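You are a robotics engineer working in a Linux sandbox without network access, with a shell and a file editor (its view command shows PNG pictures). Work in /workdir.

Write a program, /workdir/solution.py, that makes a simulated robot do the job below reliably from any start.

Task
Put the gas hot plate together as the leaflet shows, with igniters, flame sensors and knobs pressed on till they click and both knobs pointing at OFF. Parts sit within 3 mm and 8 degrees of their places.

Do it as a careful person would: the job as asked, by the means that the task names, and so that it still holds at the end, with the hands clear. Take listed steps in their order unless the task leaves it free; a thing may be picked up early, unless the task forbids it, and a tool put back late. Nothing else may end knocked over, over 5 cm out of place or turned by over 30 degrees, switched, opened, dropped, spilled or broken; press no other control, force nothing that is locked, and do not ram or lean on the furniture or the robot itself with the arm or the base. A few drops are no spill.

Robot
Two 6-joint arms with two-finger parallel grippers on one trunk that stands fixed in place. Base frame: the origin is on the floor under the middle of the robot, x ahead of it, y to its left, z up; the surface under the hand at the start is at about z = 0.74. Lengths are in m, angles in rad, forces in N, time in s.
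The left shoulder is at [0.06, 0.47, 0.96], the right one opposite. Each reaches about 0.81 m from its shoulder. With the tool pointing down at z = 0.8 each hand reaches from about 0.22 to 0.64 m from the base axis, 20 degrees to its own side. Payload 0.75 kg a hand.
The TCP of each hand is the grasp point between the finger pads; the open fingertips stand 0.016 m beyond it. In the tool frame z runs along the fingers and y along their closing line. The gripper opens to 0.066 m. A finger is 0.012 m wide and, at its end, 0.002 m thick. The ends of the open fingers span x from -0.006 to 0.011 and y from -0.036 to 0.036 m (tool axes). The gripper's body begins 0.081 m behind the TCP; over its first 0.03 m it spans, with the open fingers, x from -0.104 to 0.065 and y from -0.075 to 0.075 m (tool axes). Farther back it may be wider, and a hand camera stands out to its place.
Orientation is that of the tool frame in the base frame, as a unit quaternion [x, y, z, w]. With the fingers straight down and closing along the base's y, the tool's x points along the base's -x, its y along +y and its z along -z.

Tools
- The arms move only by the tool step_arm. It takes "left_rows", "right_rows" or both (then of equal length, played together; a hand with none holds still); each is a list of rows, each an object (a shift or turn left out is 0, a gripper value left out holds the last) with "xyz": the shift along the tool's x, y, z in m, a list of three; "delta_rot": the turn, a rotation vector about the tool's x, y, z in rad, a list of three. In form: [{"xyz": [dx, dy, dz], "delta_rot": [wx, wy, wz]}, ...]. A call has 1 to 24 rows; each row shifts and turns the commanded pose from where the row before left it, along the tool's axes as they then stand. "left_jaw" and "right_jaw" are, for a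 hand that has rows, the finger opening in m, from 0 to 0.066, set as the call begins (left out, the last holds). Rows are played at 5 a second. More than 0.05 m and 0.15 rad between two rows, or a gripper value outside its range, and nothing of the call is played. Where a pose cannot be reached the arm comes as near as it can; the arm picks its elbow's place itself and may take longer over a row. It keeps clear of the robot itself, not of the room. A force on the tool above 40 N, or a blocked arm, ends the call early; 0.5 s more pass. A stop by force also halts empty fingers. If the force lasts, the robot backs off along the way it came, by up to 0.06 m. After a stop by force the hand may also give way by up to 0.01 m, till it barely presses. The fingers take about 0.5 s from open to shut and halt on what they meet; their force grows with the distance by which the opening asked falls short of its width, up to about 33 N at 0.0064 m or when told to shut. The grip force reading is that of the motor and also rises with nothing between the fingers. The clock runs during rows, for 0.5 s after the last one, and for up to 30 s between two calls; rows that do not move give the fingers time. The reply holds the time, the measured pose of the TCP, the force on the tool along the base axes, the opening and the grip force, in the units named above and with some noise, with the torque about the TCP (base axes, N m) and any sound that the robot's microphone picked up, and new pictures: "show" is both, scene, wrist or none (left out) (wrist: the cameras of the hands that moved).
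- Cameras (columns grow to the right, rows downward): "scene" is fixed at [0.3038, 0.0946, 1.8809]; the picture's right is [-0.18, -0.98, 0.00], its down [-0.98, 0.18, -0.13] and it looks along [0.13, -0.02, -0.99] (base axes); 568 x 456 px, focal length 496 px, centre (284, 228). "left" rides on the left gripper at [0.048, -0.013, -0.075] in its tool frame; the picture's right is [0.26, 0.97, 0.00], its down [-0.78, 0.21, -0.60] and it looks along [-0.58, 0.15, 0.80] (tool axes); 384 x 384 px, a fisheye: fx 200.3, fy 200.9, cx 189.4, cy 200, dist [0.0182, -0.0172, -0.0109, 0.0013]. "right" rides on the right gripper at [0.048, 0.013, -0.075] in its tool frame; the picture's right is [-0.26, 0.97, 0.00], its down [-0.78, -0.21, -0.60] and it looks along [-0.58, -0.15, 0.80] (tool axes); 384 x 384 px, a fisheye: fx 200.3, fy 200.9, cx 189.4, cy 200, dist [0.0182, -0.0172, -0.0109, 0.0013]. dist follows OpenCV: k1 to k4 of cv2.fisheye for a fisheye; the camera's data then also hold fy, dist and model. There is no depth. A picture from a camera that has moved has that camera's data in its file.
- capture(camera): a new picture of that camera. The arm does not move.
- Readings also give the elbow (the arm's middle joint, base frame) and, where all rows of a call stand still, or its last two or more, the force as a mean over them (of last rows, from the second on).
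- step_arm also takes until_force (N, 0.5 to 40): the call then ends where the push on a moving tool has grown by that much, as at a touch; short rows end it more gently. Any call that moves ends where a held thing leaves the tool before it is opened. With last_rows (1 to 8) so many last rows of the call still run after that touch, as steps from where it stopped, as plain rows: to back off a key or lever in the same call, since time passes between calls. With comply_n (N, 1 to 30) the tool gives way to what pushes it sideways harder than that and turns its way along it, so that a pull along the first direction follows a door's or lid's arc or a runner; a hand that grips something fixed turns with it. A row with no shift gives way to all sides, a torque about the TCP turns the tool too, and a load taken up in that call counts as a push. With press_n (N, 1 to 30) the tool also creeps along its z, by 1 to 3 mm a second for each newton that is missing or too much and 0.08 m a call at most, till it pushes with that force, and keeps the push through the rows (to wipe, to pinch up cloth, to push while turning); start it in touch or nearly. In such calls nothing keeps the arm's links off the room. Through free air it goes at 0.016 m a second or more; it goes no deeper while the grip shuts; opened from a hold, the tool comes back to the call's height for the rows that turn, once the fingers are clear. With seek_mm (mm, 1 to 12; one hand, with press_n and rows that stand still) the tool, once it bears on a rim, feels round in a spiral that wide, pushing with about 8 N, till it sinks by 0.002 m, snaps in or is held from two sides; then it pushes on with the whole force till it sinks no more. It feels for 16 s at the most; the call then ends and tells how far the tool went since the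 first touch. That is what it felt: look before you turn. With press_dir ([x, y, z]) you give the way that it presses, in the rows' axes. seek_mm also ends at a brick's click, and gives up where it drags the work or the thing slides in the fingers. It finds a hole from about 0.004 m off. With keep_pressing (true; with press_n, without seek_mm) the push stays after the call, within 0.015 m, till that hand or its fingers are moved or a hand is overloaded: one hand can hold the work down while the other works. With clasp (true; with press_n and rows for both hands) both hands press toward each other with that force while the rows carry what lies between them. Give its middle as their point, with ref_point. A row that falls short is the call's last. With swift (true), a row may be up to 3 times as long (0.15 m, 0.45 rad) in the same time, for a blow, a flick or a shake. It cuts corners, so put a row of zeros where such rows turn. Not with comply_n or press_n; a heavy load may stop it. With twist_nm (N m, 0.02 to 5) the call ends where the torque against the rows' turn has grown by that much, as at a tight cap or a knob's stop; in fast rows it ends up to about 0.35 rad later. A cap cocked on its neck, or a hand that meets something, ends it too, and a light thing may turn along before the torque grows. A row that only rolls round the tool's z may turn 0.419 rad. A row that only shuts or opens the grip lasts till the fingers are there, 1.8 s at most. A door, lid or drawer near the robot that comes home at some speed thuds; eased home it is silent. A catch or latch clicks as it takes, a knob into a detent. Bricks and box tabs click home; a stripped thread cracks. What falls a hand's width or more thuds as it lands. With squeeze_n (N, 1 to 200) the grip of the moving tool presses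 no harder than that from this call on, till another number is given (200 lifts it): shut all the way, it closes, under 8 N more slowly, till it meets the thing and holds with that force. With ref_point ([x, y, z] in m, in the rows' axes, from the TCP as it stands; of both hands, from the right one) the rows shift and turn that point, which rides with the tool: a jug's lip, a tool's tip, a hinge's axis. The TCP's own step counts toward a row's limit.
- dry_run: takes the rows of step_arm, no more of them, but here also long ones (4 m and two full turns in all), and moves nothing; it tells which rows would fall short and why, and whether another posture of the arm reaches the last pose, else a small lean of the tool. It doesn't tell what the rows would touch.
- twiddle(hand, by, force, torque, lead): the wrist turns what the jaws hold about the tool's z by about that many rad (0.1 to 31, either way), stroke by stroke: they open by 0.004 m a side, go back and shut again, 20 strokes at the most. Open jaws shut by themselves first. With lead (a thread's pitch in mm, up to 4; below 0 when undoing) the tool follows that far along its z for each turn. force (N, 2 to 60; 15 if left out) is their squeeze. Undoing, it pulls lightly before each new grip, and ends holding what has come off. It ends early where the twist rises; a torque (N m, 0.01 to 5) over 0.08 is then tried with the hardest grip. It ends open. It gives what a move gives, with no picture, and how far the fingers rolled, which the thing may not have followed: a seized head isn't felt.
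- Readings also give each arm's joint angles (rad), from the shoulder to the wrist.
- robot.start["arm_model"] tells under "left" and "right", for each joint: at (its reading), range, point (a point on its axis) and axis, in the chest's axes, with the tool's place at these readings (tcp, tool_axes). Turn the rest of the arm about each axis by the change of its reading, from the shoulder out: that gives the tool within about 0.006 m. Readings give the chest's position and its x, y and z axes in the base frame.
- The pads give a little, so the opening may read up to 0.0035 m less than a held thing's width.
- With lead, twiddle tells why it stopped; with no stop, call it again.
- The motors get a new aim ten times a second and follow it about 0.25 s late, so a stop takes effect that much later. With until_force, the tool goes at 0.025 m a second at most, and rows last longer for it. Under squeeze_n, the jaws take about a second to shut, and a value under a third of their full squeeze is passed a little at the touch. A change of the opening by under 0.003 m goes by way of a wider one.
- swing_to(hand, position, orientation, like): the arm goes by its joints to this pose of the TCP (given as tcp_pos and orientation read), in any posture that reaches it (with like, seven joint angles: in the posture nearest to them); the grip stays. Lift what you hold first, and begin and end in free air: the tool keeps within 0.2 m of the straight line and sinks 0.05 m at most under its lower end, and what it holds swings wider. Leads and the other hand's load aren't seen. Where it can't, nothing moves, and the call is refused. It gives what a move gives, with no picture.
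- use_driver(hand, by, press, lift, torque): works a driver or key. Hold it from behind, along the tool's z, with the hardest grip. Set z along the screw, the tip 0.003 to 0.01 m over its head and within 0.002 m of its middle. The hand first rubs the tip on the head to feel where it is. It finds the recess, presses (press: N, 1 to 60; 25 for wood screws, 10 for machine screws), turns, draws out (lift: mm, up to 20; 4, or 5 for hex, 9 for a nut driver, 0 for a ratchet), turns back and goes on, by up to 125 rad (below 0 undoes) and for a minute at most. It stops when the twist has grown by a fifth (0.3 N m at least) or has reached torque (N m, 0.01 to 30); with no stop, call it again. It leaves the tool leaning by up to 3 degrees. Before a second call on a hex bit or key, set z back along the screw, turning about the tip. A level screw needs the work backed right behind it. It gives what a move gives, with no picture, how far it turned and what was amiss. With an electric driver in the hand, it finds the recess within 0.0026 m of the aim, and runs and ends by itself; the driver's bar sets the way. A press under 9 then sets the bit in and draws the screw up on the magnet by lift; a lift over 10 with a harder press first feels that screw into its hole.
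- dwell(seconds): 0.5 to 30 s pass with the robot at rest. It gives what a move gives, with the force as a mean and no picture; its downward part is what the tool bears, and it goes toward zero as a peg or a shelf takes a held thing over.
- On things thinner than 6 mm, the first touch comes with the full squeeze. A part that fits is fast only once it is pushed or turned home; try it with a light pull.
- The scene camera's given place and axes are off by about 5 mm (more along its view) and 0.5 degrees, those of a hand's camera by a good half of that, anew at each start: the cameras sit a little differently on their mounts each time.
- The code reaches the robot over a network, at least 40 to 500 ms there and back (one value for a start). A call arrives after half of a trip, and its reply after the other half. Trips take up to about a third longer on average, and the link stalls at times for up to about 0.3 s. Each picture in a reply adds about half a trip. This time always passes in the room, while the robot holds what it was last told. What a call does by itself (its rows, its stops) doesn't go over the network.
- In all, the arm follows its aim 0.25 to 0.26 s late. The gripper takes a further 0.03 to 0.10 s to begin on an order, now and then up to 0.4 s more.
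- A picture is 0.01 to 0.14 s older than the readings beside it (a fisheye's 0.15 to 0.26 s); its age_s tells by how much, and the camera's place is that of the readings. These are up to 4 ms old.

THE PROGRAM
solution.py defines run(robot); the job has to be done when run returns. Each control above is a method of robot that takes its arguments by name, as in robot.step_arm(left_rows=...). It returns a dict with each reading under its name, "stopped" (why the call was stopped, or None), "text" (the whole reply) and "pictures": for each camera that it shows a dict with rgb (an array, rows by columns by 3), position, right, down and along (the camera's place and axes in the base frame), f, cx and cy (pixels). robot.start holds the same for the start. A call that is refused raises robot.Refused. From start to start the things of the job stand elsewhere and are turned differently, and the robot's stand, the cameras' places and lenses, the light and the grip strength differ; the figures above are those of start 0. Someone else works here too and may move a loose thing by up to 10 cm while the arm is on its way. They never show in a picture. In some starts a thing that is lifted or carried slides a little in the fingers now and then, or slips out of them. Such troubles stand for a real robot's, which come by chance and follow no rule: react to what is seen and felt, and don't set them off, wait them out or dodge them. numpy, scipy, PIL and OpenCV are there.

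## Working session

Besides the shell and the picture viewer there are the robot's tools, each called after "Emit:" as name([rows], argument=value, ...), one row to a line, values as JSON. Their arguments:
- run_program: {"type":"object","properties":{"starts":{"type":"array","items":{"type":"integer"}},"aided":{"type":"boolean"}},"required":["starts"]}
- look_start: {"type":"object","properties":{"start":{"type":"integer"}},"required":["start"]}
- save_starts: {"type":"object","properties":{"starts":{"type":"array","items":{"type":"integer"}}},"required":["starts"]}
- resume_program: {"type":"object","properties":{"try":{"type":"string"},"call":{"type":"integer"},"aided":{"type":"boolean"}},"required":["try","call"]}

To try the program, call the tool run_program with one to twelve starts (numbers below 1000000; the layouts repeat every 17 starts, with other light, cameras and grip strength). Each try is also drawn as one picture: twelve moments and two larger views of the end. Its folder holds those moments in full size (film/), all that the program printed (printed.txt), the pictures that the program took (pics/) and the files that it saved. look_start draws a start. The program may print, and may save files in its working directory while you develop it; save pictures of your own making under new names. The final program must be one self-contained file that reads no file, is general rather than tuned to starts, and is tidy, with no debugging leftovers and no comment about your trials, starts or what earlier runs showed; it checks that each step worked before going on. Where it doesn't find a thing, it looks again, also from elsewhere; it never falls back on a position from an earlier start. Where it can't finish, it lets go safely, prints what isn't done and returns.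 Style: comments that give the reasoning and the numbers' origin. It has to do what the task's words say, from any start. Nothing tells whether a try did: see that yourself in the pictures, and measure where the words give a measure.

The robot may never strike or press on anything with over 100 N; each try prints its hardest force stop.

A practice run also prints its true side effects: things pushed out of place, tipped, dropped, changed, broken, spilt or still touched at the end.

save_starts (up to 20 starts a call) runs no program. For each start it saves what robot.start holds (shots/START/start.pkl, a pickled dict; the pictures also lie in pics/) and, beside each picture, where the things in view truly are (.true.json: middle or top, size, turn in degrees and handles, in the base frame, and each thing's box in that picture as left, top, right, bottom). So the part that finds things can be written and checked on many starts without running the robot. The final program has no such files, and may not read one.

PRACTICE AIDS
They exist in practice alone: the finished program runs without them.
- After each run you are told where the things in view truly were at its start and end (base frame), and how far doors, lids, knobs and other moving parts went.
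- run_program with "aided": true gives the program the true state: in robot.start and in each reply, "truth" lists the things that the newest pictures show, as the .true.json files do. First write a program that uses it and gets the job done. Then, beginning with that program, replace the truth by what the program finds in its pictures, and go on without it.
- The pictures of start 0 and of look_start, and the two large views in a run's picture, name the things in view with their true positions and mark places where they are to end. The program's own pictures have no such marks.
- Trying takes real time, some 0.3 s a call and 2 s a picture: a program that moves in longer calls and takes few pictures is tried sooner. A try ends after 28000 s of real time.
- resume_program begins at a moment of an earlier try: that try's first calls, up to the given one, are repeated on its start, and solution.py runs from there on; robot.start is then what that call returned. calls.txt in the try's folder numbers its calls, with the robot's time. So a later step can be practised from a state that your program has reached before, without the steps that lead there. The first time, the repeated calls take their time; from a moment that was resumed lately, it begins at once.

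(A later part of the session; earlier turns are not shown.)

```bash
cd /workdir && cat src/f_rig.py src/g_find.py
```

```text
# ---------------------------------------------------------------- calibration

class Rig:
    """A Kalman filter for the arms' and cameras' errors and the places of case and board.

    Every picture is fitted to the outlines of the case, the mat and the fingers. Fixed joint
    zeros, base pose, camera mount and sag then explain the readings to about 1 mm; what is
    left goes into a shift of the hand that fades as the arm moves on.
    """

    ARMS = {'left': slice(0, 26), 'right': slice(26, 52)}
    SCENE, CASE, BOARD = slice(52, 58), slice(58, 61), slice(61, 64)
    REST = np.array([0.8 * MM] * 3 + [0.17 * DEG] * 3)

    def __init__(self, robot):
        self.robot, self.state = robot, np.zeros(64)
        # The task gives 2 to 6 degrees for the hands and 5 mm and 0.5 degrees for the cameras.
        arm = np.r_[[0.02] * 3, [0.045] * 3, [0.005] * 3, [0.008] * 3, [0.0035] * 3, [0.004] * 3,
                    0.03, 0.03, self.REST]
        self.cov = np.diag(np.r_[arm, arm, 0.005, 0.005, 0.015, [0.009] * 3, np.ones(6)] ** 2)
        self.arms = {side: Arm(robot, side, self.state[part]) for side, part in self.ARMS.items()}

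    def forget(self, part, deviations):
        self.cov[part, :] = self.cov[:, part] = 0
        self.cov[part, part] = np.diag(np.square(deviations))

    @property
    def case(self):
        x, y, yaw = self.state[self.CASE]
        return frame(rot(Z * yaw), (x, y, CASE_Z))

    @property
    def board(self):
        x, y, yaw = self.state[self.BOARD]
        return frame(rot(Z * yaw), (x, y, BOARD_Z))

    def camera(self, view):
        if view.hand is None:
            return moved(view.read, self.state[self.SCENE])
        return view.hand.pose_at(view.q) @ view.hand.mount

    def observe(self, view, shape, place, others=(), least=0.45, pixels=25):
        """Fits a shape that stands at place() and learns from the fit if it is good."""
        view.pose, guess = self.camera(view), place()
        slopes = np.zeros((6, len(self.state)))
        for i, value in enumerate(self.state.copy()):
            self.state[i] += 1e-6
            change = view.pose @ inv(self.camera(view)) @ place() @ inv(guess)
            self.state[i] = value
            slopes[:, i] = between(view.pose, change @ view.pose) / 1e-6
        cov = slopes @ self.cov @ slopes.T + spread(0.02, 0.01)
        fit = Fit([view], shape, guess, cov, others, pos(view.pose))
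        doubt = fit.doubt()
        if doubt > 1.5:
            fit.search()
        fit.settle((3, 2, 1.5))
        if fit.quality < least or fit.support < pixels:
            return None
        gain = self.cov @ slopes.T @ np.linalg.inv(cov)
        self.state += gain @ fit.offset()
        self.cov -= gain @ (cov - np.linalg.inv(fit.information)) @ gain.T
        view.pose = self.camera(view)
        return fit

    def view(self, arm):
        """The arm's newest picture, at the camera pose that the filter expects."""
        view = View(arm.reply['pictures'][arm.side])
        view.hand, view.q, view.jaw = arm, arm.q, arm.jaw
        rest = slice(self.ARMS[arm.side].stop - 6, self.ARMS[arm.side].stop)
        kept, arm.seen_at = 0.9 * np.exp(-norm(arm.q - arm.seen_at) / 0.8), arm.q
        self.state[rest] *= kept
        self.cov[rest] *= kept
        self.cov[:, rest] *= kept
        self.cov[rest, rest] += np.diag(self.REST ** 2) * (1 - kept ** 2)
        view.pose = self.camera(view)
        return view

    def mask_fingers(self, view):
        mask, t = np.zeros(view.clear.shape, np.uint8), np.linspace(0, 1, 7)[:, None, None, None]
        for solid in fingers(view.jaw):
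            chords = (solid.corners[:, None] * t + solid.corners * (1 - t)).reshape(-1, 3)
            uv = view.pixels(at(inv(view.hand.mount), chords))
            cv2.fillConvexPoly(mask, cv2.convexHull(np.rint(uv).astype(np.int32)), 1)
        view.clear &= cv2.dilate(mask, np.ones((5, 5), np.uint8)) == 0
        view.clear[368:] = False    # the gripper's body


# ---------------------------------------------------------------- finding things

def grid(low, high, pitch, z=0.0):
    x, y = np.meshgrid(np.arange(low[0], high[0], pitch), np.arange(low[1], high[1], pitch), indexing='ij')
    return np.dstack([x, y, np.full_like(x, z)])


def log_colours(view, points):
    """In logarithms, differences between places don't depend on exposure or colour cast."""
    uv = view.project(points)
    return np.log(sample(view.rgb.astype(np.float32), uv) + 8), view.shows(uv)


def beyond(points, pose, half):
    """How far points lie outside a rectangle, seen from above; below zero inside."""
    return (np.abs(at(inv(pose), points)[..., :2]) - half).max(-1)


def floor_under(points, rig, inset=0.0):
    return np.select([beyond(points, rig.case, CASE_HALF) < -inset, beyond(points, rig.board, BOARD_HALF) < -inset],
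                     [CASE_Z, BOARD_Z], TABLE_Z)


def find_rectangle(view, z, half, tone, around, reach):
    """x, y and yaw at which a rectangle's inside has most more of a tone than its outside."""
    pitch = 4 * MM
    points = grid(around - 0.7, around + 0.7, pitch, z)
    image, seen = log_colours(view, points)
    image = image @ TONES[tone]
    image = np.clip(image, *np.percentile(image[seen], (50, 96)))
    image = (image - image.min()) * seen
    near = np.abs(points[..., :2] - around).max(-1) < reach
    offsets, best = grid([-0.48] * 2, [0.481] * 2, pitch), (-np.inf,)
    for yaw in np.arange(-30, 31, 2) * DEG:
        outside = beyond(offsets, turn(Z * yaw), half)
        inner, outer = (-0.03 < outside) & (outside < 0), (0 < outside) & (outside < 0.03)
        score = np.where(near, cv2.filter2D(image, -1, inner / inner.sum() - outer / outer.sum()), -1)
        best = max(best, (score.max(), *points.reshape(-1, 3)[score.argmax(), :2], yaw))
    return np.array(best[1:])


# Brightness, red over green and green over blue, as logarithms of the ratio to the mat's.
COLOUR_AXES = np.array([[1 / 3, 1, 0], [1 / 3, -1, 1], [1 / 3, 0, -1]], np.float32)
COLOURS = {ANY: ((0.2, 0.24, -0.11), (2, 0.12, 0.15)), DARK: ((-0.6, 0.25, -0.12), (0.6, 0.1, 0.12)),
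           LIGHT: ((0.65, 0.21, -0.1), (0.35, 0.1, 0.12)), BRASS: ((-0.1, 0.42, 0.68), (0.8, 0.2, 0.35)),
           COPPER: ((-0.35, 0.52, 0.25), (0.5, 0.2, 0.25))}


class Overview:
    """Views blended into one picture from above, in colours relative to the mat's.
    The parts that are known already are left out."""

    PITCH = 2 * MM

    def __init__(self, bench, views, height):
        rig, known = bench.rig, np.vstack([np.zeros(3)] + [at(part.pose, part.kind.dots) for part in bench.parts])
        self.points = at(rig.board, grid((-0.25, -0.60), (0.32, 0.50), self.PITCH))
        floor = floor_under(self.points, rig)
        self.points[..., 2] = np.maximum(floor, BOARD_Z) + height
        total, self.weight = np.zeros(self.points.shape, np.float32), np.full(floor.shape, 1e-6, np.float32)
        for view in map(copy.copy, views):
            covered = np.zeros(view.clear.shape, np.uint8)
            uv = view.project(known)
            covered[tuple(np.rint(uv[view.shows(uv)]).astype(int).T[::-1])] = 1
            view.clear = view.clear & (cv2.dilate(covered, np.ones((5, 5) if view.hand else (3, 3), np.uint8)) == 0)
            colours, seen = log_colours(view, self.points)
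            seen[seen] = unhidden(self.points[seen], pos(view.pose), [(CASE[:2], rig.case)])
            mat = seen & (floor == BOARD_Z)
            if mat.sum() > 500:
                # Near, steep views count most; each fades out toward its borders.
                sight = pos(view.pose) - self.points
                sharpness = view.focal[0] * MM * sight[..., 2] / (sight * sight).sum(-1)
                fade = cv2.distanceTransform(seen.astype(np.uint8), cv2.DIST_L2, 3).clip(0, 8) / 8
                weight = (fade ** 2 * sharpness ** 3 * (1 if view.hand else 0.1)).astype(np.float32)
                total += (colours - np.median(colours[mat], 0)) * weight[..., None]
                self.weight += weight
        nearest = ndimage.distance_transform_edt(self.weight < 1e-3, return_distances=False, return_indices=True)
        self.image = (total / self.weight[..., None])[tuple(nearest)]

    def score(self, kind):
        """How well a round patch of the kind's colour stands out on nearly all sides."""
        body, *around = (radius * MM / self.PITCH for radius in kind.radii)
        image = cv2.GaussianBlur(self.image, (0, 0), 0.7) @ COLOUR_AXES
        mean, deviation = COLOURS[kind.tone]
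        likely = np.exp(-0.5 * (((image - mean) / deviation) ** 2).sum(-1)) * (self.weight > 1e-3)
        steps = []
        for angle in evenly(16):
            def slid(picture, radius):
                way = np.c_[np.eye(2), radius * np.array([np.cos(angle), np.sin(angle)])]
                return cv2.warpAffine(picture.astype(np.float32), way, picture.shape[1::-1])
            own = slid(image, body)
            step = np.min([np.linalg.norm(own - slid(image, radius), axis=-1) for radius in around], 0)
            steps.append(slid(likely, body) * step / (step + 0.2))
        return np.sort(steps, 0)[2:9].mean(0)


class Part:
    def __init__(self, kind, pose):
        self.kind, self.pose, self.seat, self.clicked = kind, pose, None, False

    @property
    def middle(self):
        return at(self.pose, self.kind.middle)


class Bench:
    """What lies where."""

    def __init__(self, rig):
        self.rig, self.parts = rig, []
        self.mishaps = []      # the arms and holds that have failed with the present part
        self.dismissed = []    # the parts that weren't where they were thought to be

    def loose(self, kind):
        return [part for part in self.parts if part.kind is kind and part.seat is None]

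    def seated(self, seat):
        return next((part for part in self.parts if part.seat is seat), None)

    def dismiss(self, part):
        self.parts.remove(part)
        self.dismissed.append(part)

    def follow_case(self):
        for part in self.parts:
            if part.seat is not None:
                part.pose = self.rig.case @ part.seat

    def near(self, point, reach, but=None):
        """The case and the parts that may hide something around a point."""
        case = CASE if beyond(point, self.rig.case, CASE_HALF) < 0 else CASE[:2]
        return [(case, self.rig.case)] + [(part.kind.shape, part.pose) for part in self.parts if part is not but
                                          and norm(part.middle - point) < reach + part.kind.radius]

    def gap_under(self, kind, pose):
        dots = at(pose, kind.dots)
        # What is near a step may be on either side of it; no part lies above the floor at its middle.
        floor = np.minimum(floor_under(dots, self.rig, 2 * MM), floor_under(dots.mean(0), self.rig))
        return (dots[:, 2] - floor).min()

    def lowered(self, kind, axes, point):
        pose = frame(axes, point) @ shift(-kind.middle)
        return shift(-Z * self.gap_under(kind, pose)) @ pose

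    def spot(self, kind, views, point, but=None):
        """The best fit near a point, among all the ways in which the kind can lie."""
        views = [view for view in views if view.shows(view.project(point))]
        views = sorted(views, key=lambda view: norm(pos(view.pose) - point) / view.focal[0])[:3]
        if not views:
            return Fit(views, kind.shape, shift(point), np.eye(6))
        others, finalists = self.near(point, kind.radius + 0.03, but), []
        for lean in kind.leans:
            # On its foot or on its side a part lies level; over the board's edge its slant is open.
            level = not 0 < lean < 1
            cov = spread((5, 5, 1.5), (1, 1, 10)) if level else spread((5, 5, 3), (9, 9, 10))
            fits = []
            for toward, yaw in itertools.product(evenly(12 if lean > 1 else 6 if lean else 1), kind.yaws):
                pose = self.lowered(kind, rot(rot(Z * toward) @ Y * lean) @ rot(Z * yaw), point)
                fits.append(Fit(views[:2], kind.shape, pose, cov, others, at(pose, kind.middle)).search(128, 4))
            best = sorted(fits, key=lambda fit: -fit.merit)[:3]
            if lean > 1:
                # A lying pin looks much the same end for end.
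                pose = about(np.r_[0, 0, 0, Z * np.pi], at(best[0].pose, 0.8 * kind.middle)) @ best[0].pose
                best.append(Fit(views, kind.shape, pose, cov, others, at(pose, kind.middle)))
            for fit in best:
                fit.views = views
                fit.search().settle()
                fit.merit -= 0.5 * (self.gap_under(kind, fit.pose) / (1.5 * MM)) ** 2 + 3 * (lean > 0)
                finalists.append(fit)
        return max(finalists, key=lambda fit: fit.merit)

    def missing(self, kind):
        return len(kind.seats) - sum(part.kind is kind for part in self.parts)

    def candidates(self, kind, score, points, views):
        """Fits the kind where its colour stands out most, till enough fits are beyond doubt."""
        peaks = (score == ndimage.maximum_filter(score, 11)) & (score > max(0.1, 0.4 * score.max()))
        sure = 0
        for count, i in enumerate(np.argsort(-score[peaks])[:10]):
            if sure >= self.missing(kind) and count > self.missing(kind) + (kind.radius < 0.03):
                return
            fit = self.spot(kind, views, points[peaks][i])
            # A few edge points fit anywhere, and from afar a pin has few; so colour counts too.
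            share = fit.quality * fit.support / (fit.support + 10)
            sure += share > (0.6 if 0.01 < kind.radius < 0.03 else 0.45)
            yield share + score[peaks][i], kind, fit

    def find(self, views, around=None):
        """Looks for the missing parts, everywhere or only for clear ones around a point.
        Large ones go first, as they hide others; those that look alike compete for places."""
        for lot in ((*HEADS, GRATE, RING), (*CAPS, KNOB), (IGNITER, SENSOR)):
            lot, finds = [kind for kind in lot if self.missing(kind)], []
            if not lot:
                continue
            overviews = [Overview(self, views, height * MM) for height in (-4, 8, 20)]
            points = overviews[1].points
            if around is None:
                usual = (beyond(points, self.rig.board, BOARD_HALF) < 0.05) & (points[..., 2] < CASE_Z)
                odds = np.where(usual & self.free(points), 1, 0.7)
            else:
                odds = np.clip(1 - (apart(points, around) / 0.2) ** 2, 0, 1)
            for kind in lot:
                score = np.max([overview.score(kind) for overview in overviews], 0) * odds * self.free(points, kind)
                for part in self.dismissed:
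                    score[apart(points, part.middle) < 0.012] *= 0.6 if part.kind is kind else 1
                finds += self.candidates(kind, score, points, views)
            for _, kind, fit in sorted(finds, key=lambda find: -find[0]):
                clear = fit.quality > (0.28 if around is None else 0.55) and fit.support > 12
                if clear and self.missing(kind) and self.free(at(fit.pose, kind.middle), kind):
                    self.parts.append(Part(kind, fit.pose))

    def free(self, points, kind=None, but=None):
        """Which places are on the table and not taken by a known part. A part of a given kind
        may have fallen into a hollow one, or onto one of another colour."""
        x, y, _ = np.moveaxis(at(inv(self.rig.board), points), -1, 0)
        free = (x > TABLE_FRONT) & (y < TABLE_LEFT)
        for part in self.parts:
            if part is not but and (kind in (None, part.kind) or part.kind.tone == kind.tone and part.kind is not GRATE):
                free &= apart(points, part.middle) > part.kind.radius
        return free
```

```bash
cd /workdir && cat src/h_plan.py
```

```text
# ---------------------------------------------------------------- planning

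def way_out(tool):
    """Upward, as far as the open fingers allow: square to their closing line."""
    return unit(Z - tool[:3, 1] * tool[2, 1])


def squared_up(kind, pose):
    """A round part's frame may be turned at will; this one makes its y level, if it leans."""
    if not kind.round:
        return pose
    ahead = pose[:3, :3].T @ (-Z if lean_of(pose) > 10 * DEG else X)
    return pose @ turn(Z * np.arctan2(ahead[1], ahead[0]))


class Planner:
    """Chooses arm, hold and place for moving one part. Costs are infinite for what can't be."""

    # The joints' ends with a margin, an elbow that stays bent and a wrist that never lines up
    # with the forearm: there the rows would swing the arm round.
    LOW = np.array([-1.8, -1.2, 0.55, -2.3, 0.27, -2.92])
    HIGH = np.array([1.8, 1.18, 2.65, 2.3, 2.08, 2.92])

    def __init__(self, bench, part):
        self.bench, self.part, self.rig = bench, part, bench.rig
        self.dots = np.vstack([at(self.rig.case, CASE_DOTS)]
                              + [at(other.pose, other.kind.dots) for other in bench.parts if other is not part])

    def strain(self, arm, tool):
        cost = 0.0
        for rise in (0, max(0.05, 0.92 - tool[2, 3])):
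            q = arm.joints_for(shift(Z * rise) @ tool)
            room = np.minimum(q - self.LOW, self.HIGH - q)
            if room.min() < 0:
                return np.inf
            cost += ((1 - room / 0.3).clip(0) ** 2).sum() + 0.15 * q[3] ** 2 + 0.05 * q[5] ** 2
        return cost

    def gaps(self, tool, jaw, dots):
        """How near the wedges, and the rest of the hand, come to anything."""
        solids, local = fingers(jaw) + BODY, at(inv(tool), dots)
        for group, own in zip((solids[:2], solids[2:]), hand_dots(jaw)):
            near = local[((local > own.min(0) - 0.02) & (local < own.max(0) + 0.02)).all(1)]
            gap = min(solid.distance(near) for solid in group)
            for bulk, pose in ((CASE_BULK, self.rig.case), (BOARD_BULK, self.rig.board), (ROOM_BULK, EYE)):
                placed = at(inv(pose) @ tool, own)
                gap = min(gap, *(solid.distance(placed) for solid in bulk))
            yield gap

    def crowding(self, tool, jaw, pose):
        """The cost of the open hand at a part with this pose, and on its way out."""
        dots = np.vstack([self.dots, at(pose, self.part.kind.dots)])
        dots = dots[np.linalg.norm(dots - pos(tool), axis=1) < 0.2]
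        worst = 0.0
        for out in (0, 0.012, 0.03):
            tips, rest = self.gaps(shift(way_out(tool) * out) @ tool, jaw, dots)
            if tips < 0.5 * MM or rest < 2 * MM:
                return np.inf
            worst = max(worst, 3 * max(0, 1 - tips / 0.005) ** 2 + 4 * max(0, 1 - rest / 0.018) ** 2)
        return worst

    def reach(self, arm, hold, jaw, pose, bound=np.inf):
        """Cost and tool pose for the best of the part's turns; hold is the tool in its frame."""
        tools = [pose @ each @ hold for each in self.part.kind.turns]
        # With the closing line level, the fingers meet the part together.
        strains = [self.strain(arm, tool) + 3 * tool[2, 1] ** 2 for tool in tools]
        best = np.inf, None
        for i in np.argsort(strains):
            if strains[i] >= min(best[0], bound):
                break
            cost = strains[i] + self.crowding(tools[i], jaw, pose)
            if cost < best[0]:
                best = cost, tools[i]
        return best

    def grasps(self, pose):
        """All ways to take the part at a pose, the cheapest first."""
        pose, grasps = squared_up(self.part.kind, pose), []
        for arm, hold in itertools.product(self.rig.arms.values(), self.part.kind.holds):
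            cost, tool = self.reach(arm, hold.pose, hold.jaw, pose)
            if tool is not None:
                grasps.append(Move(cost + hold.cost + self.bench.mishaps.count((arm, hold)), arm, hold, tool))
        return sorted(grasps, key=lambda grasp: grasp.cost)

    def move(self, grasps, end, bound=np.inf):
        """The best of the grasps with which the part can be set down at a pose."""
        best = Move(bound)
        for grasp in grasps:
            if grasp.cost < best.cost:
                cost = self.reach(grasp.arm, grasp.hold.pose, grasp.hold.jaw, end, best.cost - grasp.cost)[0]
                if grasp.cost + cost < best.cost:
                    best = grasp._replace(cost=grasp.cost + cost)
        return best

    def spots(self, arm):
        """Free, flat places, first those where the arm can take the part with any tilt."""
        kind, rig = self.part.kind, self.rig
        points = at(rig.board, grid(-BOARD_HALF, BOARD_HALF, 0.01).reshape(-1, 3))
        points[:, 2] = floor_under(points, rig)
        standing = np.vstack([self.dots[self.dots[:, 2] > CASE_Z + MM], self.dots[len(CASE_DOTS):],
                              at(rig.board, np.c_[PEGS, 0 * PEGS[:, 0]] * MM)])
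        room = np.min([-beyond(points, rig.board, BOARD_HALF) - 0.01, np.abs(beyond(points, rig.case, CASE_HALF)),
                       KDTree(standing[:, :2]).query(points[:, :2])[0]], 0) - kind.radius
        cost = (np.abs(apart(points, arm.chain.shoulder) - 0.52) / 0.04
                + apart(points, self.part.middle) / 0.1 - np.minimum(room, 0.025) / 0.01)
        cost[(room < 0.008) | ~self.bench.free(points, but=self.part)] = np.inf
        while np.isfinite(cost.min()):
            point = points[cost.argmin()]
            cost[np.linalg.norm(points - point, axis=1) < 0.025] = np.inf
            yield frame(rot(Z * yaw_of(rig.case)), point)

    def route(self, seat):
        """The next move toward a seat: straight there, or to a spot for a better hold."""
        target, grasps = self.rig.case @ seat, self.grasps(self.part.pose)
        best = self.move(grasps, target)
        if best.cost > DETOUR and grasps:
            arm = min(self.rig.arms.values(), key=lambda arm: norm(pos(target) - arm.chain.shoulder))
            firsts = [self.move(grasps[:8], spot, best.cost - DETOUR / 2)._replace(spot=spot)
                      for spot in itertools.islice(self.spots(arm), 80)]
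            # Setting down costs half a detour; spots further down the list cost a little more.
            for _, first in sorted(enumerate(firsts), key=lambda pair: pair[1].cost + 0.05 * pair[0])[:4]:
                if first.arm:
                    cost = first.cost + DETOUR / 2 + self.move(self.grasps(first.spot), target).cost
                    if cost < best.cost:
                        best = first._replace(cost=cost)
        return best

    def landing(self, arm, seat):
        """Where a held part is to go, and the tool's pose there. If it sits too badly in the
        fingers for its place, that is a free spot: upright if possible, else as it hangs."""
        grip, kind = arm.grip, self.part.kind
        if seat is not None and grip.failures < 3:
            place = self.rig.case @ seat if grip.move.spot is None else grip.move.spot
            tool = self.reach(arm, inv(grip.pose), grip.move.hold.jaw, place)[1]
            if tool is not None:
                return grip.move.spot, tool
        spots = list(itertools.islice(self.spots(arm), 40))
        hanging = pointing(arm.heading_to(self.part.middle), 15 * DEG) @ grip.pose[:3, :3]
        for spot in spots + [self.bench.lowered(kind, hanging, pos(spot)) for spot in spots]:
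            tool = self.reach(arm, inv(grip.pose), grip.move.hold.jaw, spot)[1]
            if tool is not None:
                return spot, tool
        return None, None


Move = collections.namedtuple('Move', 'cost arm hold tool spot', defaults=[None] * 4)
DETOUR = 8      # beyond this cost, setting the part down for a new hold is worth a thought
CASE_DOTS = np.vstack([solid.dots() for solid in CASE[2:] + CASE_BULK])


@functools.lru_cache(16)
def hand_dots(jaw):
    solids = fingers(jaw) + BODY
    return [np.vstack([solid.dots() for solid in group]) for group in (solids[:2], solids[2:])]
```

```bash
cd /workdir && cat src/i_job.py
```

```text
# ---------------------------------------------------------------- the job

class Mishap(Exception):
    """A step didn't work; it can be tried again."""


def insist(worked, trouble):
    if not worked:
        raise Mishap(trouble)


def turned_like(kind, pose, like):
    """Of the poses that look the same as this one, the nearest to another."""
    own = inv(pose) @ like
    angle = np.arctan2(own[1, 0] - own[0, 1], own[0, 0] + own[1, 1])
    return pose @ turn(Z * (angle if kind.round else angle - wrap(angle, 2 * np.pi / len(kind.turns))))


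class Grip:
    """A part in the fingers. Its pose in the tool's frame is checked in every picture."""

    # The pads centre the part and square it to themselves; it can only slide and swing between them.
    FIRM, SLID = spread((0.8, 0.5, 0.8), (2.5, 2.5, 3)), spread((4, 0.7, 4), (3, 9, 3))

    def __init__(self, part, move, guess):
        self.part, self.move, self.guess, self.pose = part, move, guess, guess
        self.cov, self.views, self.failures = self.FIRM, [], 0

    def fit(self, views, guess, cov):
        # The many edge points of a large part err together, so the pads get more say.
        firm = min(1, 0.008 / self.part.kind.radius) ** 2
        return Fit(views, self.part.kind.shape, guess, cov * [1, firm, 1, firm, 1, 1], pivot=PAD)

    def watch(self, view, case):
        """Follows the part; case is the case's pose in the tool's frame."""
        view = copy.copy(view)
        view.pose, view.clear, view.blinds = view.hand.mount, view.lens, [(fingers(view.jaw), EYE), (CASE, case)]
        same = self.fit([view], self.pose, self.FIRM).settle((3, 2, 1.5))
        slid = self.fit([view], self.pose, self.SLID).search().settle()
        # Where contrast is poor, a wrong pose can fit up to about half of the outline.
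        if slid.quality > max(same.quality + 0.15, 0.5) and slid.merit > same.merit + 3:
            self.guess, self.pose, self.cov, self.views = self.pose, slid.pose, self.SLID, []
        self.views.append(view)
        fit = self.fit(self.views[-3:], self.guess, self.cov)
        fit.pose = self.pose
        self.pose = fit.settle((3, 2, 1.5)).pose


class Job:
    # Hand poses for the survey: x, y in the board's frame, roll and tilt. The rolls and the
    # spread of reach let the filter tell the joints' errors apart.
    SURVEY = ((0.02, 0.11, 0, 8), (-0.09, 0.02, 25, 5), (-0.11, 0.19, -25, 0),
              (-0.10, 0.38, -20, 0), (0.09, 0.39, -10, 0), (0.06, 0.25, 30, 6))

    def __init__(self, robot):
        self.robot, self.rig = robot, Rig(robot)
        self.bench, self.arm, self.surveys = Bench(self.rig), None, 0
        self.last_known = None    # the place of a part that has just gone missing

    # ---- moving about

    @staticmethod
    def parking(arm):
        side = np.sign(arm.chain.shoulder[1])
        return frame(pointing(side * 0.35), arm.chain.shoulder * [1, 1, 0] + [0.21, side * 0.08, 1.03])

    def use(self, arm):
        """One arm works at a time; the other waits beside the table."""
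        if self.arm not in (None, arm):
            self.arm.travel(self.parking(self.arm), 0.93)
        self.arm = arm
        return arm

    def level(self):
        """A height that clears everything on the table."""
        held = self.arm.grip and self.arm.grip.part
        return 0.015 + max([CASE_Z + 0.018] + [at(part.pose, part.kind.dots)[:, 2].max()
                                               for part in self.bench.parts if part is not held])

    def shoot(self, point, roll=0.0, tilt=0.0):
        """Takes a picture from a point, or from as near to it as the arm reaches in comfort."""
        arm = self.arm
        out = (point - arm.chain.shoulder) * [1, 1, 0]
        point = point - out * (1 - np.clip(norm(out), 0.25, 0.555 + 0.19 * np.sin(tilt)) / norm(out))
        pose = frame(pointing(arm.heading_to(point) + roll, tilt), point)
        insist(arm.travel(pose, point[2] - 0.02, JAW_OPEN, rest=2, picture=True), 'the way to a view was blocked')
        return arm.reply

    # ---- looking

    def look(self):
        """Learns from the newest picture where the hand, its load and the case are."""
        arm, rig = self.arm, self.rig
        view = rig.view(arm)
        rig.mask_fingers(view)
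        if arm.grip:
            insist(arm.holds, 'it left the fingers')
            arm.grip.watch(view, inv(arm.pose) @ rig.case)
            arm.grip.part.pose = arm.pose @ arm.grip.pose
        parts = [(part.kind.shape, part.pose) for part in self.bench.parts]
        view.has_case = rig.observe(view, CASE, lambda: rig.case, parts) is not None
        rig.observe(view, MAT, lambda: rig.board, [(CASE[:2], rig.case)] + parts)
        view.board = rig.board
        self.bench.follow_case()
        return view

    def overlook(self):
        """Finds board and case in the scene camera's picture, with both hands out of the way."""
        self.use(None)
        rig, view = self.rig, View(self.robot.capture(camera='scene')['pictures']['scene'])
        rig.state[rig.BOARD] = find_rectangle(view, BOARD_Z, BOARD_HALF, GREEN, np.array([0.5, 0]), 0.25)
        rig.state[rig.CASE] = find_rectangle(view, CASE_Z, CASE_HALF, LIGHT, pos(rig.board)[:2], 0.18)
        for thing in (rig.CASE, rig.BOARD):
            rig.forget(thing, [0.008, 0.008, 0.03])
        rig.observe(view, CASE, lambda: rig.case)
        rig.observe(view, MAT, lambda: rig.board, [(CASE, rig.case)])
        self.bench.follow_case()
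        view.board = rig.board
        return view

    def survey(self):
        """Each hand pictures its half of the board. That calibrates it and shows the parts.
        A repeated survey looks from other places."""
        rig, views = self.rig, [self.overlook()]
        aside = rot(Z * 2.4 * self.surveys) @ X * 0.035 * (self.surveys > 0)
        for arm in rig.arms.values():
            self.use(arm)
            side = np.sign(arm.chain.shoulder[1])
            replies = [self.shoot(at(rig.board, [x, side * y, 0.178]) + aside, side * roll * DEG, tilt * DEG)
                       for x, y, roll, tilt in self.SURVEY]
            # In the mean of the pictures, only the fingers stay sharp.
            view = rig.view(arm)
            view.rgb = np.mean([reply['pictures'][arm.side]['rgb'] for reply in replies], 0)
            rig.observe(view, fingers(view.jaw)[:2], lambda: arm.pose)
            for reply in replies:
                arm.note(reply)
                views.append(self.look())
        for view in views:
            view.pose = rig.board @ inv(view.board) @ view.pose
        self.surveys += 1
        self.bench.parts = [part for part in self.bench.parts if part.seat is not None]
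        self.bench.find(views)

    def circle(self, point, count):
        """Pictures of a point, from some sides."""
        for angle in evenly(count):
            way = rot(Z * (self.arm.heading_to(point) + angle)) @ X
            self.shoot(np.r_[point[:2], BOARD_Z + 0.178] - 0.06 * way, 0.4 * np.sin(angle))
            yield self.look()

    def judge(self, part, seat, views):
        """Fits a part near its seat. Tells whether it is there, and within 2.3 mm and 5 degrees:
        the task's 3 mm and 8 degrees, less what the fit may err."""
        kind, place = part.kind, self.rig.case @ seat
        others = self.bench.near(part.middle, kind.radius + 0.03, part)
        fit = max((Fit(views, kind.shape, place @ turn(Z * yaw), spread((2.5, 2.5, 0.4), (0.5, 0.5, 4)), others)
                   .search().settle() for yaw in ((0, np.pi) if kind is KNOB else (0,))), key=lambda fit: fit.merit)
        if not part.clicked:
            # Being free, this fit is always a little better; a part on a rim makes it far better.
            free = Fit(views, kind.shape, part.pose, spread(4, 7), others, part.middle).search().settle()
            fit = free if free.quality > fit.quality + 0.15 else fit
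        part.pose = fit.pose
        miss = between(place, turned_like(kind, fit.pose, place))
        return fit.quality > 0.3, (part.clicked or norm(miss[:3]) < 2.3 * MM) and norm(miss[3:]) < 5 * DEG

    def confirm(self, part, seat, views):
        """Makes sure that a part is on its seat; in doubt, from two more sides."""
        if not all(self.judge(part, seat, views)):
            there, right = self.judge(part, seat, views + list(self.circle(part.middle, 2)))
            part.seat = None
            self.expect(part, there, 'it is not on its seat')
            insist(right, 'it does not sit right')
        part.seat = seat

    # ---- taking and placing

    def pick(self, part, seat):
        """Looks at the part from above, then from close by, and pinches it."""
        kind, bench, views = part.kind, self.bench, []
        for _ in range(4):
            move = Planner(bench, part).route(seat)
            self.expect(part, move.arm, 'no hold reaches it')
            arm, before = self.use(move.arm), part.pose
            hover = shift(way_out(move.tool) * 0.045) @ move.tool
            insist(arm.travel(hover, self.level(), move.hold.jaw, rest=2, picture=True), 'the way was blocked')
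            views.append(self.look())
            fit = bench.spot(kind, views, part.middle, part)
            self.expect(part, fit.quality > 0.45, 'it is not where it was')
            part.pose = turned_like(kind, fit.pose, before)
            change = between(before, part.pose)
            if norm(change[:3]) < 8 * MM and norm(change[3:]) < 8 * DEG:
                break
        else:
            raise Mishap('its pose stays unclear')
        bench.mishaps.append((arm, move.hold))
        hold = inv(before) @ move.tool
        insist(arm.ease(shift(way_out(move.tool) * 0.016) @ part.pose @ hold, True), 'the hand was stopped')
        views.append(self.look())
        cov = spread((2, 2, 1), (0.5, 0.5, 3)) if lean_of(part.pose) < 3 * DEG else spread(2, 4)
        others = bench.near(part.middle, kind.radius + 0.03, part)
        fit = Fit(views[-2:], kind.shape, part.pose, cov, others, part.middle).search().settle()
        insist(fit.quality > 0.4, 'it has moved')
        part.pose = fit.pose
        arm.ease(part.pose @ hold)
        miss = between(EYE, shift(-PAD) @ inv(arm.pose) @ part.pose @ hold @ shift(PAD))
        insist(norm(miss[:3]) < 4 * MM, 'the fingers met something')
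        arm.play([STILL] * 3, 0)
        # The pads give by up to 3.5 mm.
        if not (arm.holds and -4 * MM < arm.jaw - move.hold.width < 2.5 * MM):
            arm.play([STILL] * 3, move.hold.jaw)
            raise Mishap('the fingers missed it')
        bench.mishaps.pop()
        part.clicked = False
        arm.grip = Grip(part, move, about(miss * [1, 0, 1, 0, 1, 0], PAD) @ inv(move.hold.pose))
        insist(arm.withdraw(0.025, picture=True), 'the lift was stopped')
        self.look()

    def expect(self, part, worked, trouble):
        """Where this fails, the part has to be found anew."""
        if not worked:
            self.bench.dismiss(part)
            self.last_known = part.middle
            raise Mishap(trouble)

    def put(self, seat):
        """Lines the held part up over its place by sight, lowers it and lets go."""
        arm, grip = self.arm, self.arm.grip
        part, kind = grip.part, grip.part.kind
        spot, tool = Planner(self.bench, part).landing(arm, seat)
        insist(tool is not None, 'there is no place for it')
        grip.failures += 1

        def place():
            return self.rig.case @ seat if spot is None else spot

        def goal(rise):
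            return shift(Z * rise) @ place() @ chosen @ inv(grip.pose)

        def miss():
            return pos(arm.pose @ grip.pose) - pos(place())

        chosen, rises = inv(place()) @ tool @ grip.pose, kind.rises if spot is None else [5 * MM]
        insist(arm.travel(goal(rises[0] + 0.02), self.level(), rest=2, picture=True), 'the way was cut short')
        if not self.look().has_case and spot is None and grip.failures == 1:
            self.overlook()
            self.use(arm)
            raise Mishap('the case is not where it was')
        for rise in rises:
            for _ in range(3):
                insist(arm.ease(goal(rise + 0.003), True), 'the hand was stopped')
                self.look()
                if norm(miss()[:2]) < 1.2 * MM:
                    break
        # A push bends the arm aside. That helps a part into a bore, but drags one that has play.
        wide, arm.clicked = kind.radius > 0.04, False
        insist(arm.ease(goal(MM)) if wide else arm.land(goal(0)), 'the hand was stopped')
        if spot is None and kind.click:
            for force in (10, 18):
                if not arm.clicked and miss()[2] < (4 * MM if force > 10 else np.inf):
                    arm.seek(force)
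            insist(arm.clicked, 'it did not click')
        elif spot is None:
            if miss()[2] > 3 * MM and not wide:
                arm.seek(6)
            insist(miss()[2] < 4.5 * MM, 'it caught on a rim')
        part.pose = arm.pose @ grip.pose
        self.release()
        part.clicked = kind.click and arm.clicked
        view = self.look()
        if spot is None:
            self.confirm(part, seat, [view])
            if kind.click and not part.clicked:
                part.seat = None
                raise Mishap('it popped off again')

    def release(self):
        arm = self.arm
        jaw, arm.grip = arm.grip.move.hold.jaw, None
        arm.play([STILL] * 3, jaw)
        arm.withdraw(0.035, picture=True)

    def recover(self):
        """Gets clear after a mishap, and notes where a lost part must have fallen."""
        arm = self.arm
        if arm:
            arm.learned[:] = 0
            if arm.grip and not arm.holds:
                self.bench.parts.remove(arm.grip.part)
                self.last_known, arm.grip = at(arm.pose @ arm.grip.pose, arm.grip.part.kind.middle), None
            arm.withdraw(0.03)

    def advance(self, kind, seat):
        """Takes the next step toward having a part on its seat."""
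        point, self.last_known = self.last_known, None
        if self.arm and self.arm.grip:
            self.put(seat)
        elif point is not None:
            self.bench.find(list(self.circle(point, 3)), point)
        elif not self.bench.loose(kind):
            self.survey()
        else:
            self.pick(max(self.bench.loose(kind), key=lambda part: at(inv(self.rig.case), part.middle)[1] * seat[1, 3]), seat)

    def attempt(self, name, step, *details):
        try:
            step(*details)
        except Mishap as trouble:
            print(f'{name}: {trouble}')
            self.recover()

    def mount(self, kind, seat):
        self.bench.mishaps = []
        for _ in range(24):
            if not self.bench.seated(seat):
                self.attempt(kind.name, self.advance, kind, seat)
        return self.bench.seated(seat)

    def inspect(self):
        """A last look at the parts that lie on top, in case later work has moved one."""
        for side, arm in enumerate(self.rig.arms.values()):
            self.use(arm)
            views = list(self.circle(at(self.rig.case, pos(GRATE.seats[side]) * [0, 0.7, 0]), 2))
            for kind in (GRATE, KNOB):
                self.confirm(self.bench.seated(kind.seats[side]), kind.seats[side], views)

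    def work(self):
        for arm in self.rig.arms.values():
            arm.swing(arm.joints_for(self.parking(arm)))
        steps = [(kind, seat) for kind in LEAFLET_ORDER for seat in kind.seats]
        for _ in range(3):
            if not all(self.mount(kind, seat) for kind, seat in steps):
                break
            self.attempt('last look', self.inspect)
            if all(self.bench.seated(seat) for _, seat in steps):
                break
        for _ in range(3):
            if self.arm and self.arm.grip:
                self.attempt('setting down', self.put, None)
        self.use(None)
        left = [kind.name for kind, seat in steps if not self.bench.seated(seat)]
        print('Not on: ' + ', '.join(left) if left else 'The hot plate is put together.')
```

```bash
cd /workdir && cat dev/rec.py dev/load.py dev/sub.py dev/mk.sh dev/m0.py dev/m1.py dev/findbench.py dev/fing.py
```

```text
import pickle,time,sys,traceback,io,os
np.set_printoptions(precision=1, suppress=True, linewidth=220)
class Recorder:
    def __init__(s,robot): s.r=robot;s.start=robot.start;s.Refused=robot.Refused;s.log=[];s.notes=[];s.out=open('trace.txt','w');s.job=None
    def __getattr__(s,name):
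        def call(**kw):
            reply=getattr(s.r,name)(**kw);d=dict(reply)
            d['pictures']={k:{**p,'rgb':None} for k,p in reply.get('pictures',{}).items()}
            s.log.append((name,kw,d,''))
            e=extra(reply)
            if e: s.say('  !',*[x[:110] for x in e])
            return reply
        return call
    def say(s,*a): print(len(s.log),*a,file=s.out,flush=True)
    def save(s): pickle.dump(({**s.start,'pictures':{}},s.log,s.notes),open('log.pkl','wb'))
def extra(r): return [l for l in r['text'].split('\n') if not l.startswith(('clock','left_','right_','chest','left joints','right joints','taken','stops so far'))]
KINDS={k.name:k for k in LEAFLET_ORDER}
def mmdeg(x): return np.r_[x[:3]*1e3,x[3:]/DEG]
def tilt_of(hold): return np.arctan2(hold.pose[:2,2]@unit(hold.pose[:2,1]@[[0,-1],[1,0]]),-hold.pose[2,2])/DEG
def state(job):
    rig=job.rig;P=job.bench.parts
    def grip(g): return g and dict(part=P.index(g.part) if g.part in P else None,hold=g.part.kind.holds.index(g.move.hold),spot=g.move.spot,guess=g.guess,pose=g.pose,cov=g.cov)
    return dict(surveys=job.surveys,state=rig.state.copy(),cov=rig.cov.copy(),arm=job.arm and job.arm.side,parts=[(p.kind.name,p.pose,p.seat) for p in P],
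        arms={h:dict(aim=a.aim,way=a.way,learned=a.learned.copy(),nominal_mount=a.nominal_mount,adrift=a.adrift,seen_at=a.seen_at,grip=grip(a.grip)) for h,a in rig.arms.items()})
def restore(job,s):
    rig=job.rig;job.surveys=s.get('surveys',1);rig.state[:]=s['state'];rig.cov[:]=s['cov'];job.arm=s['arm'] and rig.arms[s['arm']];job.bench.parts[:]=[]
    for name,pose,seat in s['parts']:
        p=Part(KINDS[name],pose);p.seat=None if seat is None else min(p.kind.seats,key=lambda t:norm(t-seat));p.clicked=p.kind.click and seat is not None;job.bench.parts.append(p)
    for h,a in rig.arms.items():
        d=dict(s['arms'][h]);g=d.pop('grip');a.__dict__.update(d);a.grip=None
        if g and g['part'] is not None:
            p=job.bench.parts[g['part']];a.grip=Grip(p,Move(0,a,p.kind.holds[g['hold']],None,g['spot']),g['guess']);a.grip.pose=g['pose'];a.grip.cov=g['cov']
def wrap_method(cls,name,after=None,before=None):
    f=getattr(cls,name)
    def g(self,*a,**k):
        if before: before(self,*a,**k)
        r=f(self,*a,**k)
        if after: after(self,r,*a,**k)
        return r
    setattr(cls,name,g)
def instrument(rec):
    say=rec.say;Q=[]
    wrap_method(Rig,'observe',lambda s,r,*a,**k:Q.append('-' if r is None else '%.2f'%r.quality))
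    def looked(job,v):
        a=job.arm;g=a.grip;i=[i for i,l in enumerate(rec.log) if l[2]['text']==a.reply['text']][-1]+1
        rec.notes.append(('look',i,a.side,v.pose,state(job)));t=''
        if g:
            s=min(g.part.kind.seats,key=lambda s:norm(pos(job.rig.case@s)-pos(g.part.pose)));S=job.rig.case@s if g.move.spot is None else g.move.spot
            d=between(g.move.hold.pose@shift(PAD),inv(g.pose)@shift(PAD))
            t=f"grip {mmdeg(between(EYE,shift(-PAD)@g.pose@g.move.hold.pose@shift(PAD)))} n{len(g.views)} q{g.fit(g.views[-1:],g.pose,spread(.01,.01)).settle((1.5,)).quality:.2f} w{a.jaw*1e3:.1f}"
            if norm(pos(S)-pos(a.pose@g.pose))<.07: t+=f" miss {mmdeg(between(EYE,inv(S)@turned_like(g.part.kind,a.pose@g.pose,S)))}"
        say(f'  look@{i}',*Q[-2:],t);Q.clear()
    wrap_method(Job,'look',looked)
    def spotted(b,f,kind,views,point,but=None):
        if but: say('  spot',kind.name,'q%.2f m%.0f'%(f.quality,f.merit),'lean %.0f'%(lean_of(f.pose)/DEG),mmdeg(between(but.pose,turned_like(kind,f.pose,but.pose))))
    wrap_method(Bench,'spot',spotted)
    wrap_method(Bench,'find',lambda b,r,*a,**k:say('found',' '.join(f"{p.kind.name[-6:]}{np.rint(at(inv(b.rig.board),p.middle)*1e3).astype(int)}{lean_of(p.pose)/DEG:.0f}" for p in b.parts if p.seat is None)))
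    wrap_method(Planner,'route',lambda s,m,*a:say('route',s.part.kind.name,m.arm and m.arm.side,m.hold and 'tilt %.0f'%tilt_of(m.hold),'%.1f'%m.cost,'' if m.spot is None else at(inv(s.rig.board),pos(m.spot))*1e3,'' if m.arm is None else 'q '+str(m.arm.joints_for(m.tool))))
    n=[0]
    def eased(a,r,goal,*_,**k): say('  ease',len(rec.log)-n[0],r,between(goal,a.pose)[:3]*1e3)
    wrap_method(Arm,'ease',eased,lambda *a,**k:n.__setitem__(0,len(rec.log)))
    wrap_method(Arm,'travel',lambda a,r,goal,*_,**k:say('  travel',a.side,r,between(goal,a.pose)[:3]*1e3))
    def missed(a): g=a.grip;return g and min((pos(a.pose@g.pose)-pos(rec.job.rig.case@s) for s in g.part.kind.seats),key=norm)*1e3
    wrap_method(Job,'__init__',lambda j,*a:setattr(rec,'job',j))
    wrap_method(Arm,'land',lambda a,r,goal,*_,**k:say('  land',r,between(goal,a.pose)[:3]*1e3))
    wrap_method(Arm,'seek',lambda a,r,f:say('  seek',f,missed(a)))
    for m in ('survey','circle','overlook','inspect'): wrap_method(Job,m,None,lambda j,*a,m=m:say(m.upper(),*a))
    F=[]
    wrap_method(Fit,'settle',lambda f,r,*a,**k:(F.append(f),len(F)>5 and F.pop(0)))
    def inspected(job,f,part,*a,**k):
        f=(int(f[0]),int(f[1]),' '.join('%.2f'%x.quality for x in F[-(part.kind is KNOB)-2+part.clicked:]))
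        S=job.rig.case@min(part.kind.seats,key=lambda s:norm(pos(job.rig.case@s)-pos(part.pose)))
        say('  judge',part.kind.name,*f,mmdeg(between(EYE,inv(S)@turned_like(part.kind,part.pose,S))))
    wrap_method(Job,'judge',inspected)
    def mounting(job,kind,seat):
        if job.bench.seated(seat): return
        say('=== mount',kind.name,'%.0f'%(seat[1,3]*1e3),'cpu %.0f'%time.process_time(),'clock',job.arm.reply['clock'] if job.arm else '');rec.notes.append(('mount',len(rec.log),state(job)));rec.save()
    wrap_method(Job,'mount',None,mounting)
    init=Mishap.__init__
    def noted(s,*a): say('  MISHAP',*a);init(s,*a)
    Mishap.__init__=noted
def run(robot):
    rec=Recorder(robot);instrument(rec)
    try: main(rec)
    except Exception: traceback.print_exc(file=sys.stdout)
    rec.say('end cpu %.0f'%time.process_time());rec.save()
import glob
for f in sorted(glob.glob('/workdir/src/[a-z]*_*.py')): exec(open(f).read())
exec(open('/workdir/dev/tools.py').read())
def oldviews(run):
    start,log,notes=pickle.load(open(f'/workdir/runs/{run}/log.pkl','rb'));V={}
    class R: pass
    r=R();r.start=start;rig=Rig(r)
    order=[i for i,l in enumerate(log) if l[0]=='step_arm' and l[2]['pictures']]
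    for n in notes:
        if n[0]=='view':
            _,i,side,pose,tool,case,board=n
            if run.startswith('012'): i=order.pop(0)
            rep=log[i][2]
            if side not in rep['pictures']: continue
            A=rig.arms[side];A.note(rep);v=rig.view(A);A.nominal_mount=inv(tool)@pose;v.lens=v.clear.copy();rig.mask_fingers(v);v.pose=pose;v.tool=tool;v.case=case;v.board=board;v.side=side;V[i+1]=v
    return V
def zoom(v,p,mm,size=300,things=(),others=()):
    half=mm*MM/norm(pos(v.pose)-p)*200;sc=size/2/half
    c=v.project(np.array(p));M=np.array([[sc,0,size/2-sc*c[0]],[0,sc,size/2-sc*c[1]]])
    im=cv2.warpAffine(v.rgb[:,:,::-1],M,(size,size),flags=cv2.INTER_CUBIC)
    im=(255*(im/255.)**0.7).astype(np.uint8)
    for shape,T in things:
        for u in Edges(v,shape,T,others,2.0).uv: cv2.circle(im,tuple(np.rint((M@[*u,1])*16).astype(int)),14,(0,0,255),-1,cv2.LINE_AA,4)
    return np.ascontiguousarray(im[::-1,::-1]) if v.bends is not None else im
def survey_views(run):
    start,log,notes=pickle.load(open(f'/workdir/runs/{run}/log.pkl','rb'));V=oldviews(run)
    class R: pass
    r=R();r.start=start;rig=Rig(r);s=[n for n in notes if n[0]=='snap'][-1][2];rig.state[np.r_[0:52,58:64]]=s['state']
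    vs=[v for k,v in sorted(V.items()) if v.tool[2,3]>0.9]
    for v in vs: v.pose=rig.board@inv(v.board)@v.pose
    sc=View([l for l in log if l[0]=='capture'][0][2]['pictures']['scene']);sc.pose=rig.camera(sc)
    return rig,vs+[sc],start['truth']
import json
SHORT={'chrome drip ring':'drip ring','large burner head':'large head','small burner head':'small head','large burner cap':'large cap','small burner cap':'small cap','iron grate':'grate','copper flame sensor':'flame sensor','white igniter':'igniter','burner knob':'knob'}
def layout(n):
    """true parts in the board's frame: (name, centre, tilt, yaw)"""
    n%=17;L=[t for f in glob.glob(f'/workdir/shots/{n}/pics/*.true.json') for t in json.load(open(f))['things']]
    for r in glob.glob(f'/workdir/runs/012_start{n}'):
        for l in pickle.load(open(r+'/log.pkl','rb'))[1]: L+=l[2].get('truth',[])
    T={(t['name'],round(t['centre'][0],2),round(t['centre'][1],2)):t for t in L}
    b=[t for t in T.values() if 'board' in t['name']][0]['centre']
    return [(SHORT[t['name']],np.array(t['centre'])-[b[0],b[1],BOARD_Z],t['tilt'],t['yaw']) for k,t in sorted(T.items()) if t['name'] in SHORT],np.array(b)
SURV=(0,1,3,6,7,8,10,13,16)
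class R_: pass
def loadrun(run):
    d=glob.glob(f'/workdir/runs/{run}*')[0];start,log,notes=pickle.load(open(d+'/log.pkl','rb'));return d,start,log,notes
def motions(run):
    """per call: side, commanded joints per row, joints before, joints after, kw"""
    d,start,log,notes=loadrun(run);out=[];aim={};q={}
    ch={h:Chain(start,h) for h in ('left','right')}
    def read(rep,h):
        T=frame(Rotation.from_quat(rep[h+'_orientation']).as_matrix(),rep[h+'_tcp_pos']);return T,ch[h].joints(T,np.array(rep[h+'_joint angles'])[Chain.REAL]*ch[h].signs)
    for i,(name,kw,rep,_) in enumerate(log):
        if name=='swing_to': h=kw['hand'];aim[h]=frame(Rotation.from_quat(kw['orientation']).as_matrix(),kw['position']);q[h]=read(rep,h)[1]
        if name=='step_arm':
            h='left' if 'left_rows' in kw else 'right';C=[ch[h].joints(aim[h],q[h])]
            for r in kw[h+'_rows']:
                aim[h]=aim[h]@frame(rot(r.get('delta_rot',[0,0,0])),r['xyz']);C.append(ch[h].joints(aim[h],C[-1]))
            T,qq=read(rep,h);out.append((i+1,h,np.array(C),q[h],qq,rep,ch[h]));q[h]=qq
            if rep['stopped']: aim[h]=T
    return out
from PIL import Image
import copy as _copy
class Run:
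    """offline access to a recorded run: r.at(call) -> (job with the state after that look, view)"""
    def __init__(s,run):
        s.d,s.start,s.log,s.notes=loadrun(run);fs=sorted(glob.glob(s.d+'/pics/*.png'),key=lambda f:int(os.path.basename(f).split('_')[0]))
        def pic(f): return {**json.load(open(f[:-3]+'json')),'rgb':np.array(Image.open(f).convert('RGB'))}
        s.pic=pic;first=[f for f in fs if '/000_' in f];need=[(i+1,c) for i,l in enumerate(s.log) for c in l[2]['pictures']]
        s.start['pictures']={f.split('_')[-1][:-4]:pic(f) for f in first};rest=fs[len(fs)-len(need):]
        s.files=dict(zip(need,rest));s.looks={n[1]:n for n in s.notes if n[0]=='look'}
        for c in ('left','right'):
            if c not in s.start['pictures']: s.start['pictures'][c]=pic([f for f in glob.glob('/workdir/start0/pics/000_%s.png'%c)][0])
    def reply(s,i):
        r=dict(s.log[i-1][2]);r['pictures']={c:{**p,'rgb':s.pic(s.files[i,c])['rgb']} for c,p in r['pictures'].items()};return r
    def at(s,i):
        r=R_();r.start=s.start;job=Job(r);n=s.looks[i];restore(job,_copy.deepcopy(n[4]));a=job.rig.arms[n[2]];a.note(s.reply(i))
        v=View(a.reply['pictures'][a.side]);v.hand,v.q,v.jaw,v.pose=a,a.q,a.jaw,n[3];job.rig.mask_fingers(v);return job,v
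    def show(s,calls,out='/tmp/p.png',mm=None,size=500,cols=3,point=None):
        ims=[]
        for i in calls:
            job,v=s.at(i);a=v.hand;v.clear=v.lens;F=(fingers(v.jaw),a.pose)
            things=[(p.kind.shape,p.pose) for p in job.bench.parts];p=at(a.pose,PAD) if point is None else point
            if mm: im=zoom(v,p,mm,size,things+[(CASE,job.rig.case),(F[0][:2],F[1])],things+[F,(CASE[:2],job.rig.case)])
            else: im=np.ascontiguousarray(draw(v,things+[(CASE,job.rig.case),(F[0][:2],F[1])],size/384,others=things+[F,(CASE[:2],job.rig.case)])[::-1,::-1])
            ims.append(im)
        mont(ims,min(cols,len(ims)),out,calls)
_r=open('/workdir/dev/rec.py').read();exec(_r[_r.index('KINDS='):_r.index('def wrap_method')])
def new_survey(run):
    """bench without parts, the views of the first survey, layout number"""
    r=Run(run);calls=sorted(r.looks)[:12];job,_=r.at(calls[-1]);job.bench.parts[:]=[];views=[]
    i=[i+1 for i,l in enumerate(r.log) if l[0]=='capture'][0];sc=View(r.reply(i)['pictures']['scene']);sc.pose=job.rig.camera(sc)
    for c in calls:
        j,v=r.at(c);v.pose=job.rig.board@inv(j.rig.board)@v.pose;views.append(v)
    return job,[sc]+views,int(run.split('start')[1])%17
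def sub(f,*pairs):
    f='/workdir/src/'+f if '/' not in f else f
    s=open(f).read()
    for a,b in pairs:
        assert a in s,(f,a)
        s=s.replace(a,b)
    open(f,'w').write(s)
def cut(f,a,b,new):
    """replace from a up to (not including) b; b=None: to the end"""
    f='/workdir/src/'+f if '/' not in f else f
    s=open(f).read();i=s.index(a);j=len(s) if b is None else s.index(b,i)
    open(f,'w').write(s[:i]+new+s[j:])
#!/bin/bash
cd /workdir; cat src/[a-z]*_*.py dev/rec.py "$@" > solution.py; python3 -m py_compile solution.py
def main(robot): Job(robot).work()
def main(robot):
    job=Job(robot)
    for arm in job.rig.arms.values(): arm.swing(arm.joints_for(job.parking(arm)))
    Bench.find=lambda *a,**k:None
    job.survey()
exec(open('/workdir/dev/load.py').read())
import sys,time
def get(run):
    if run.startswith('012'):
        rig,views,_=survey_views(run);return Bench(rig),views,int(run.split('start')[1])
    job,views,n=new_survey(run);return job.bench,views,n
def truth(run):
    return layout(int(run.split('start')[1]))[0]
def check(run,verbose=()):
    bench,views,n=get(run);L=truth(run);spot=bench.spot;rows=[]
    def spy(kind,views,point,but=None):
        f=spot(kind,views,point,but);m=at(inv(bench.rig.board),at(f.pose,kind.middle))
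        d=min([norm((m-c)[:2]) for name,c,*_ in L if name==kind.name],default=9)
        if kind.name in verbose: print('   ',kind.name,np.rint(at(inv(bench.rig.board),point)*1e3),np.rint(m*1e3),'d%.0f q%.2f m%.0f s%.0f lean%.0f'%(d*1e3,f.quality,f.merit,f.support,lean_of(f.pose)/DEG),'score %.2f'%getattr(bench,'dbg',lambda p:0)(point))
        return f
    bench.spot=spy;t=time.process_time();bench.find(views);bad=[]
    for name,c,tilt,yaw in L:
        ps=[p for p in bench.parts if p.kind.name==name]
        p=min(ps,key=lambda p:norm(at(inv(bench.rig.board),p.middle)-c)) if ps else None
        d=norm((at(inv(bench.rig.board),p.middle)-c)[:2]) if p else 9
        if d>0.006 or abs(lean_of(p.pose)/DEG-tilt)>15: bad.append(f'{name}{np.rint(c*1e3)}t{tilt:.0f}:d{d*1e3:.0f}'+(f' lean{lean_of(p.pose)/DEG:.0f}' if p else ''))
    print(run,len(bench.parts),len(L),'%.0fs'%(time.process_time()-t),*bad,flush=True)
if __name__=='__main__':
    for run in sys.argv[2:]: check(run,sys.argv[1].split(','))
import resource;print("rss",resource.getrusage(0).ru_maxrss//1000)
exec(open('/workdir/dev/load.py').read())
def means(run):
    r=Run(run);out=[]
    for side in ('left','right'):
        calls=[c for c in sorted(r.looks)[:12] if r.looks[c][2]==side]
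        rr=R_();rr.start=r.start;rig=Rig(rr);a=rig.arms[side];a.note(r.reply(calls[-1]));v=rig.view(a)
        v.stack=[r.reply(c)['pictures'][side]['rgb'] for c in calls];v.rgb=np.mean(v.stack,0);out.append((rig,a,v,r))
    return out
```

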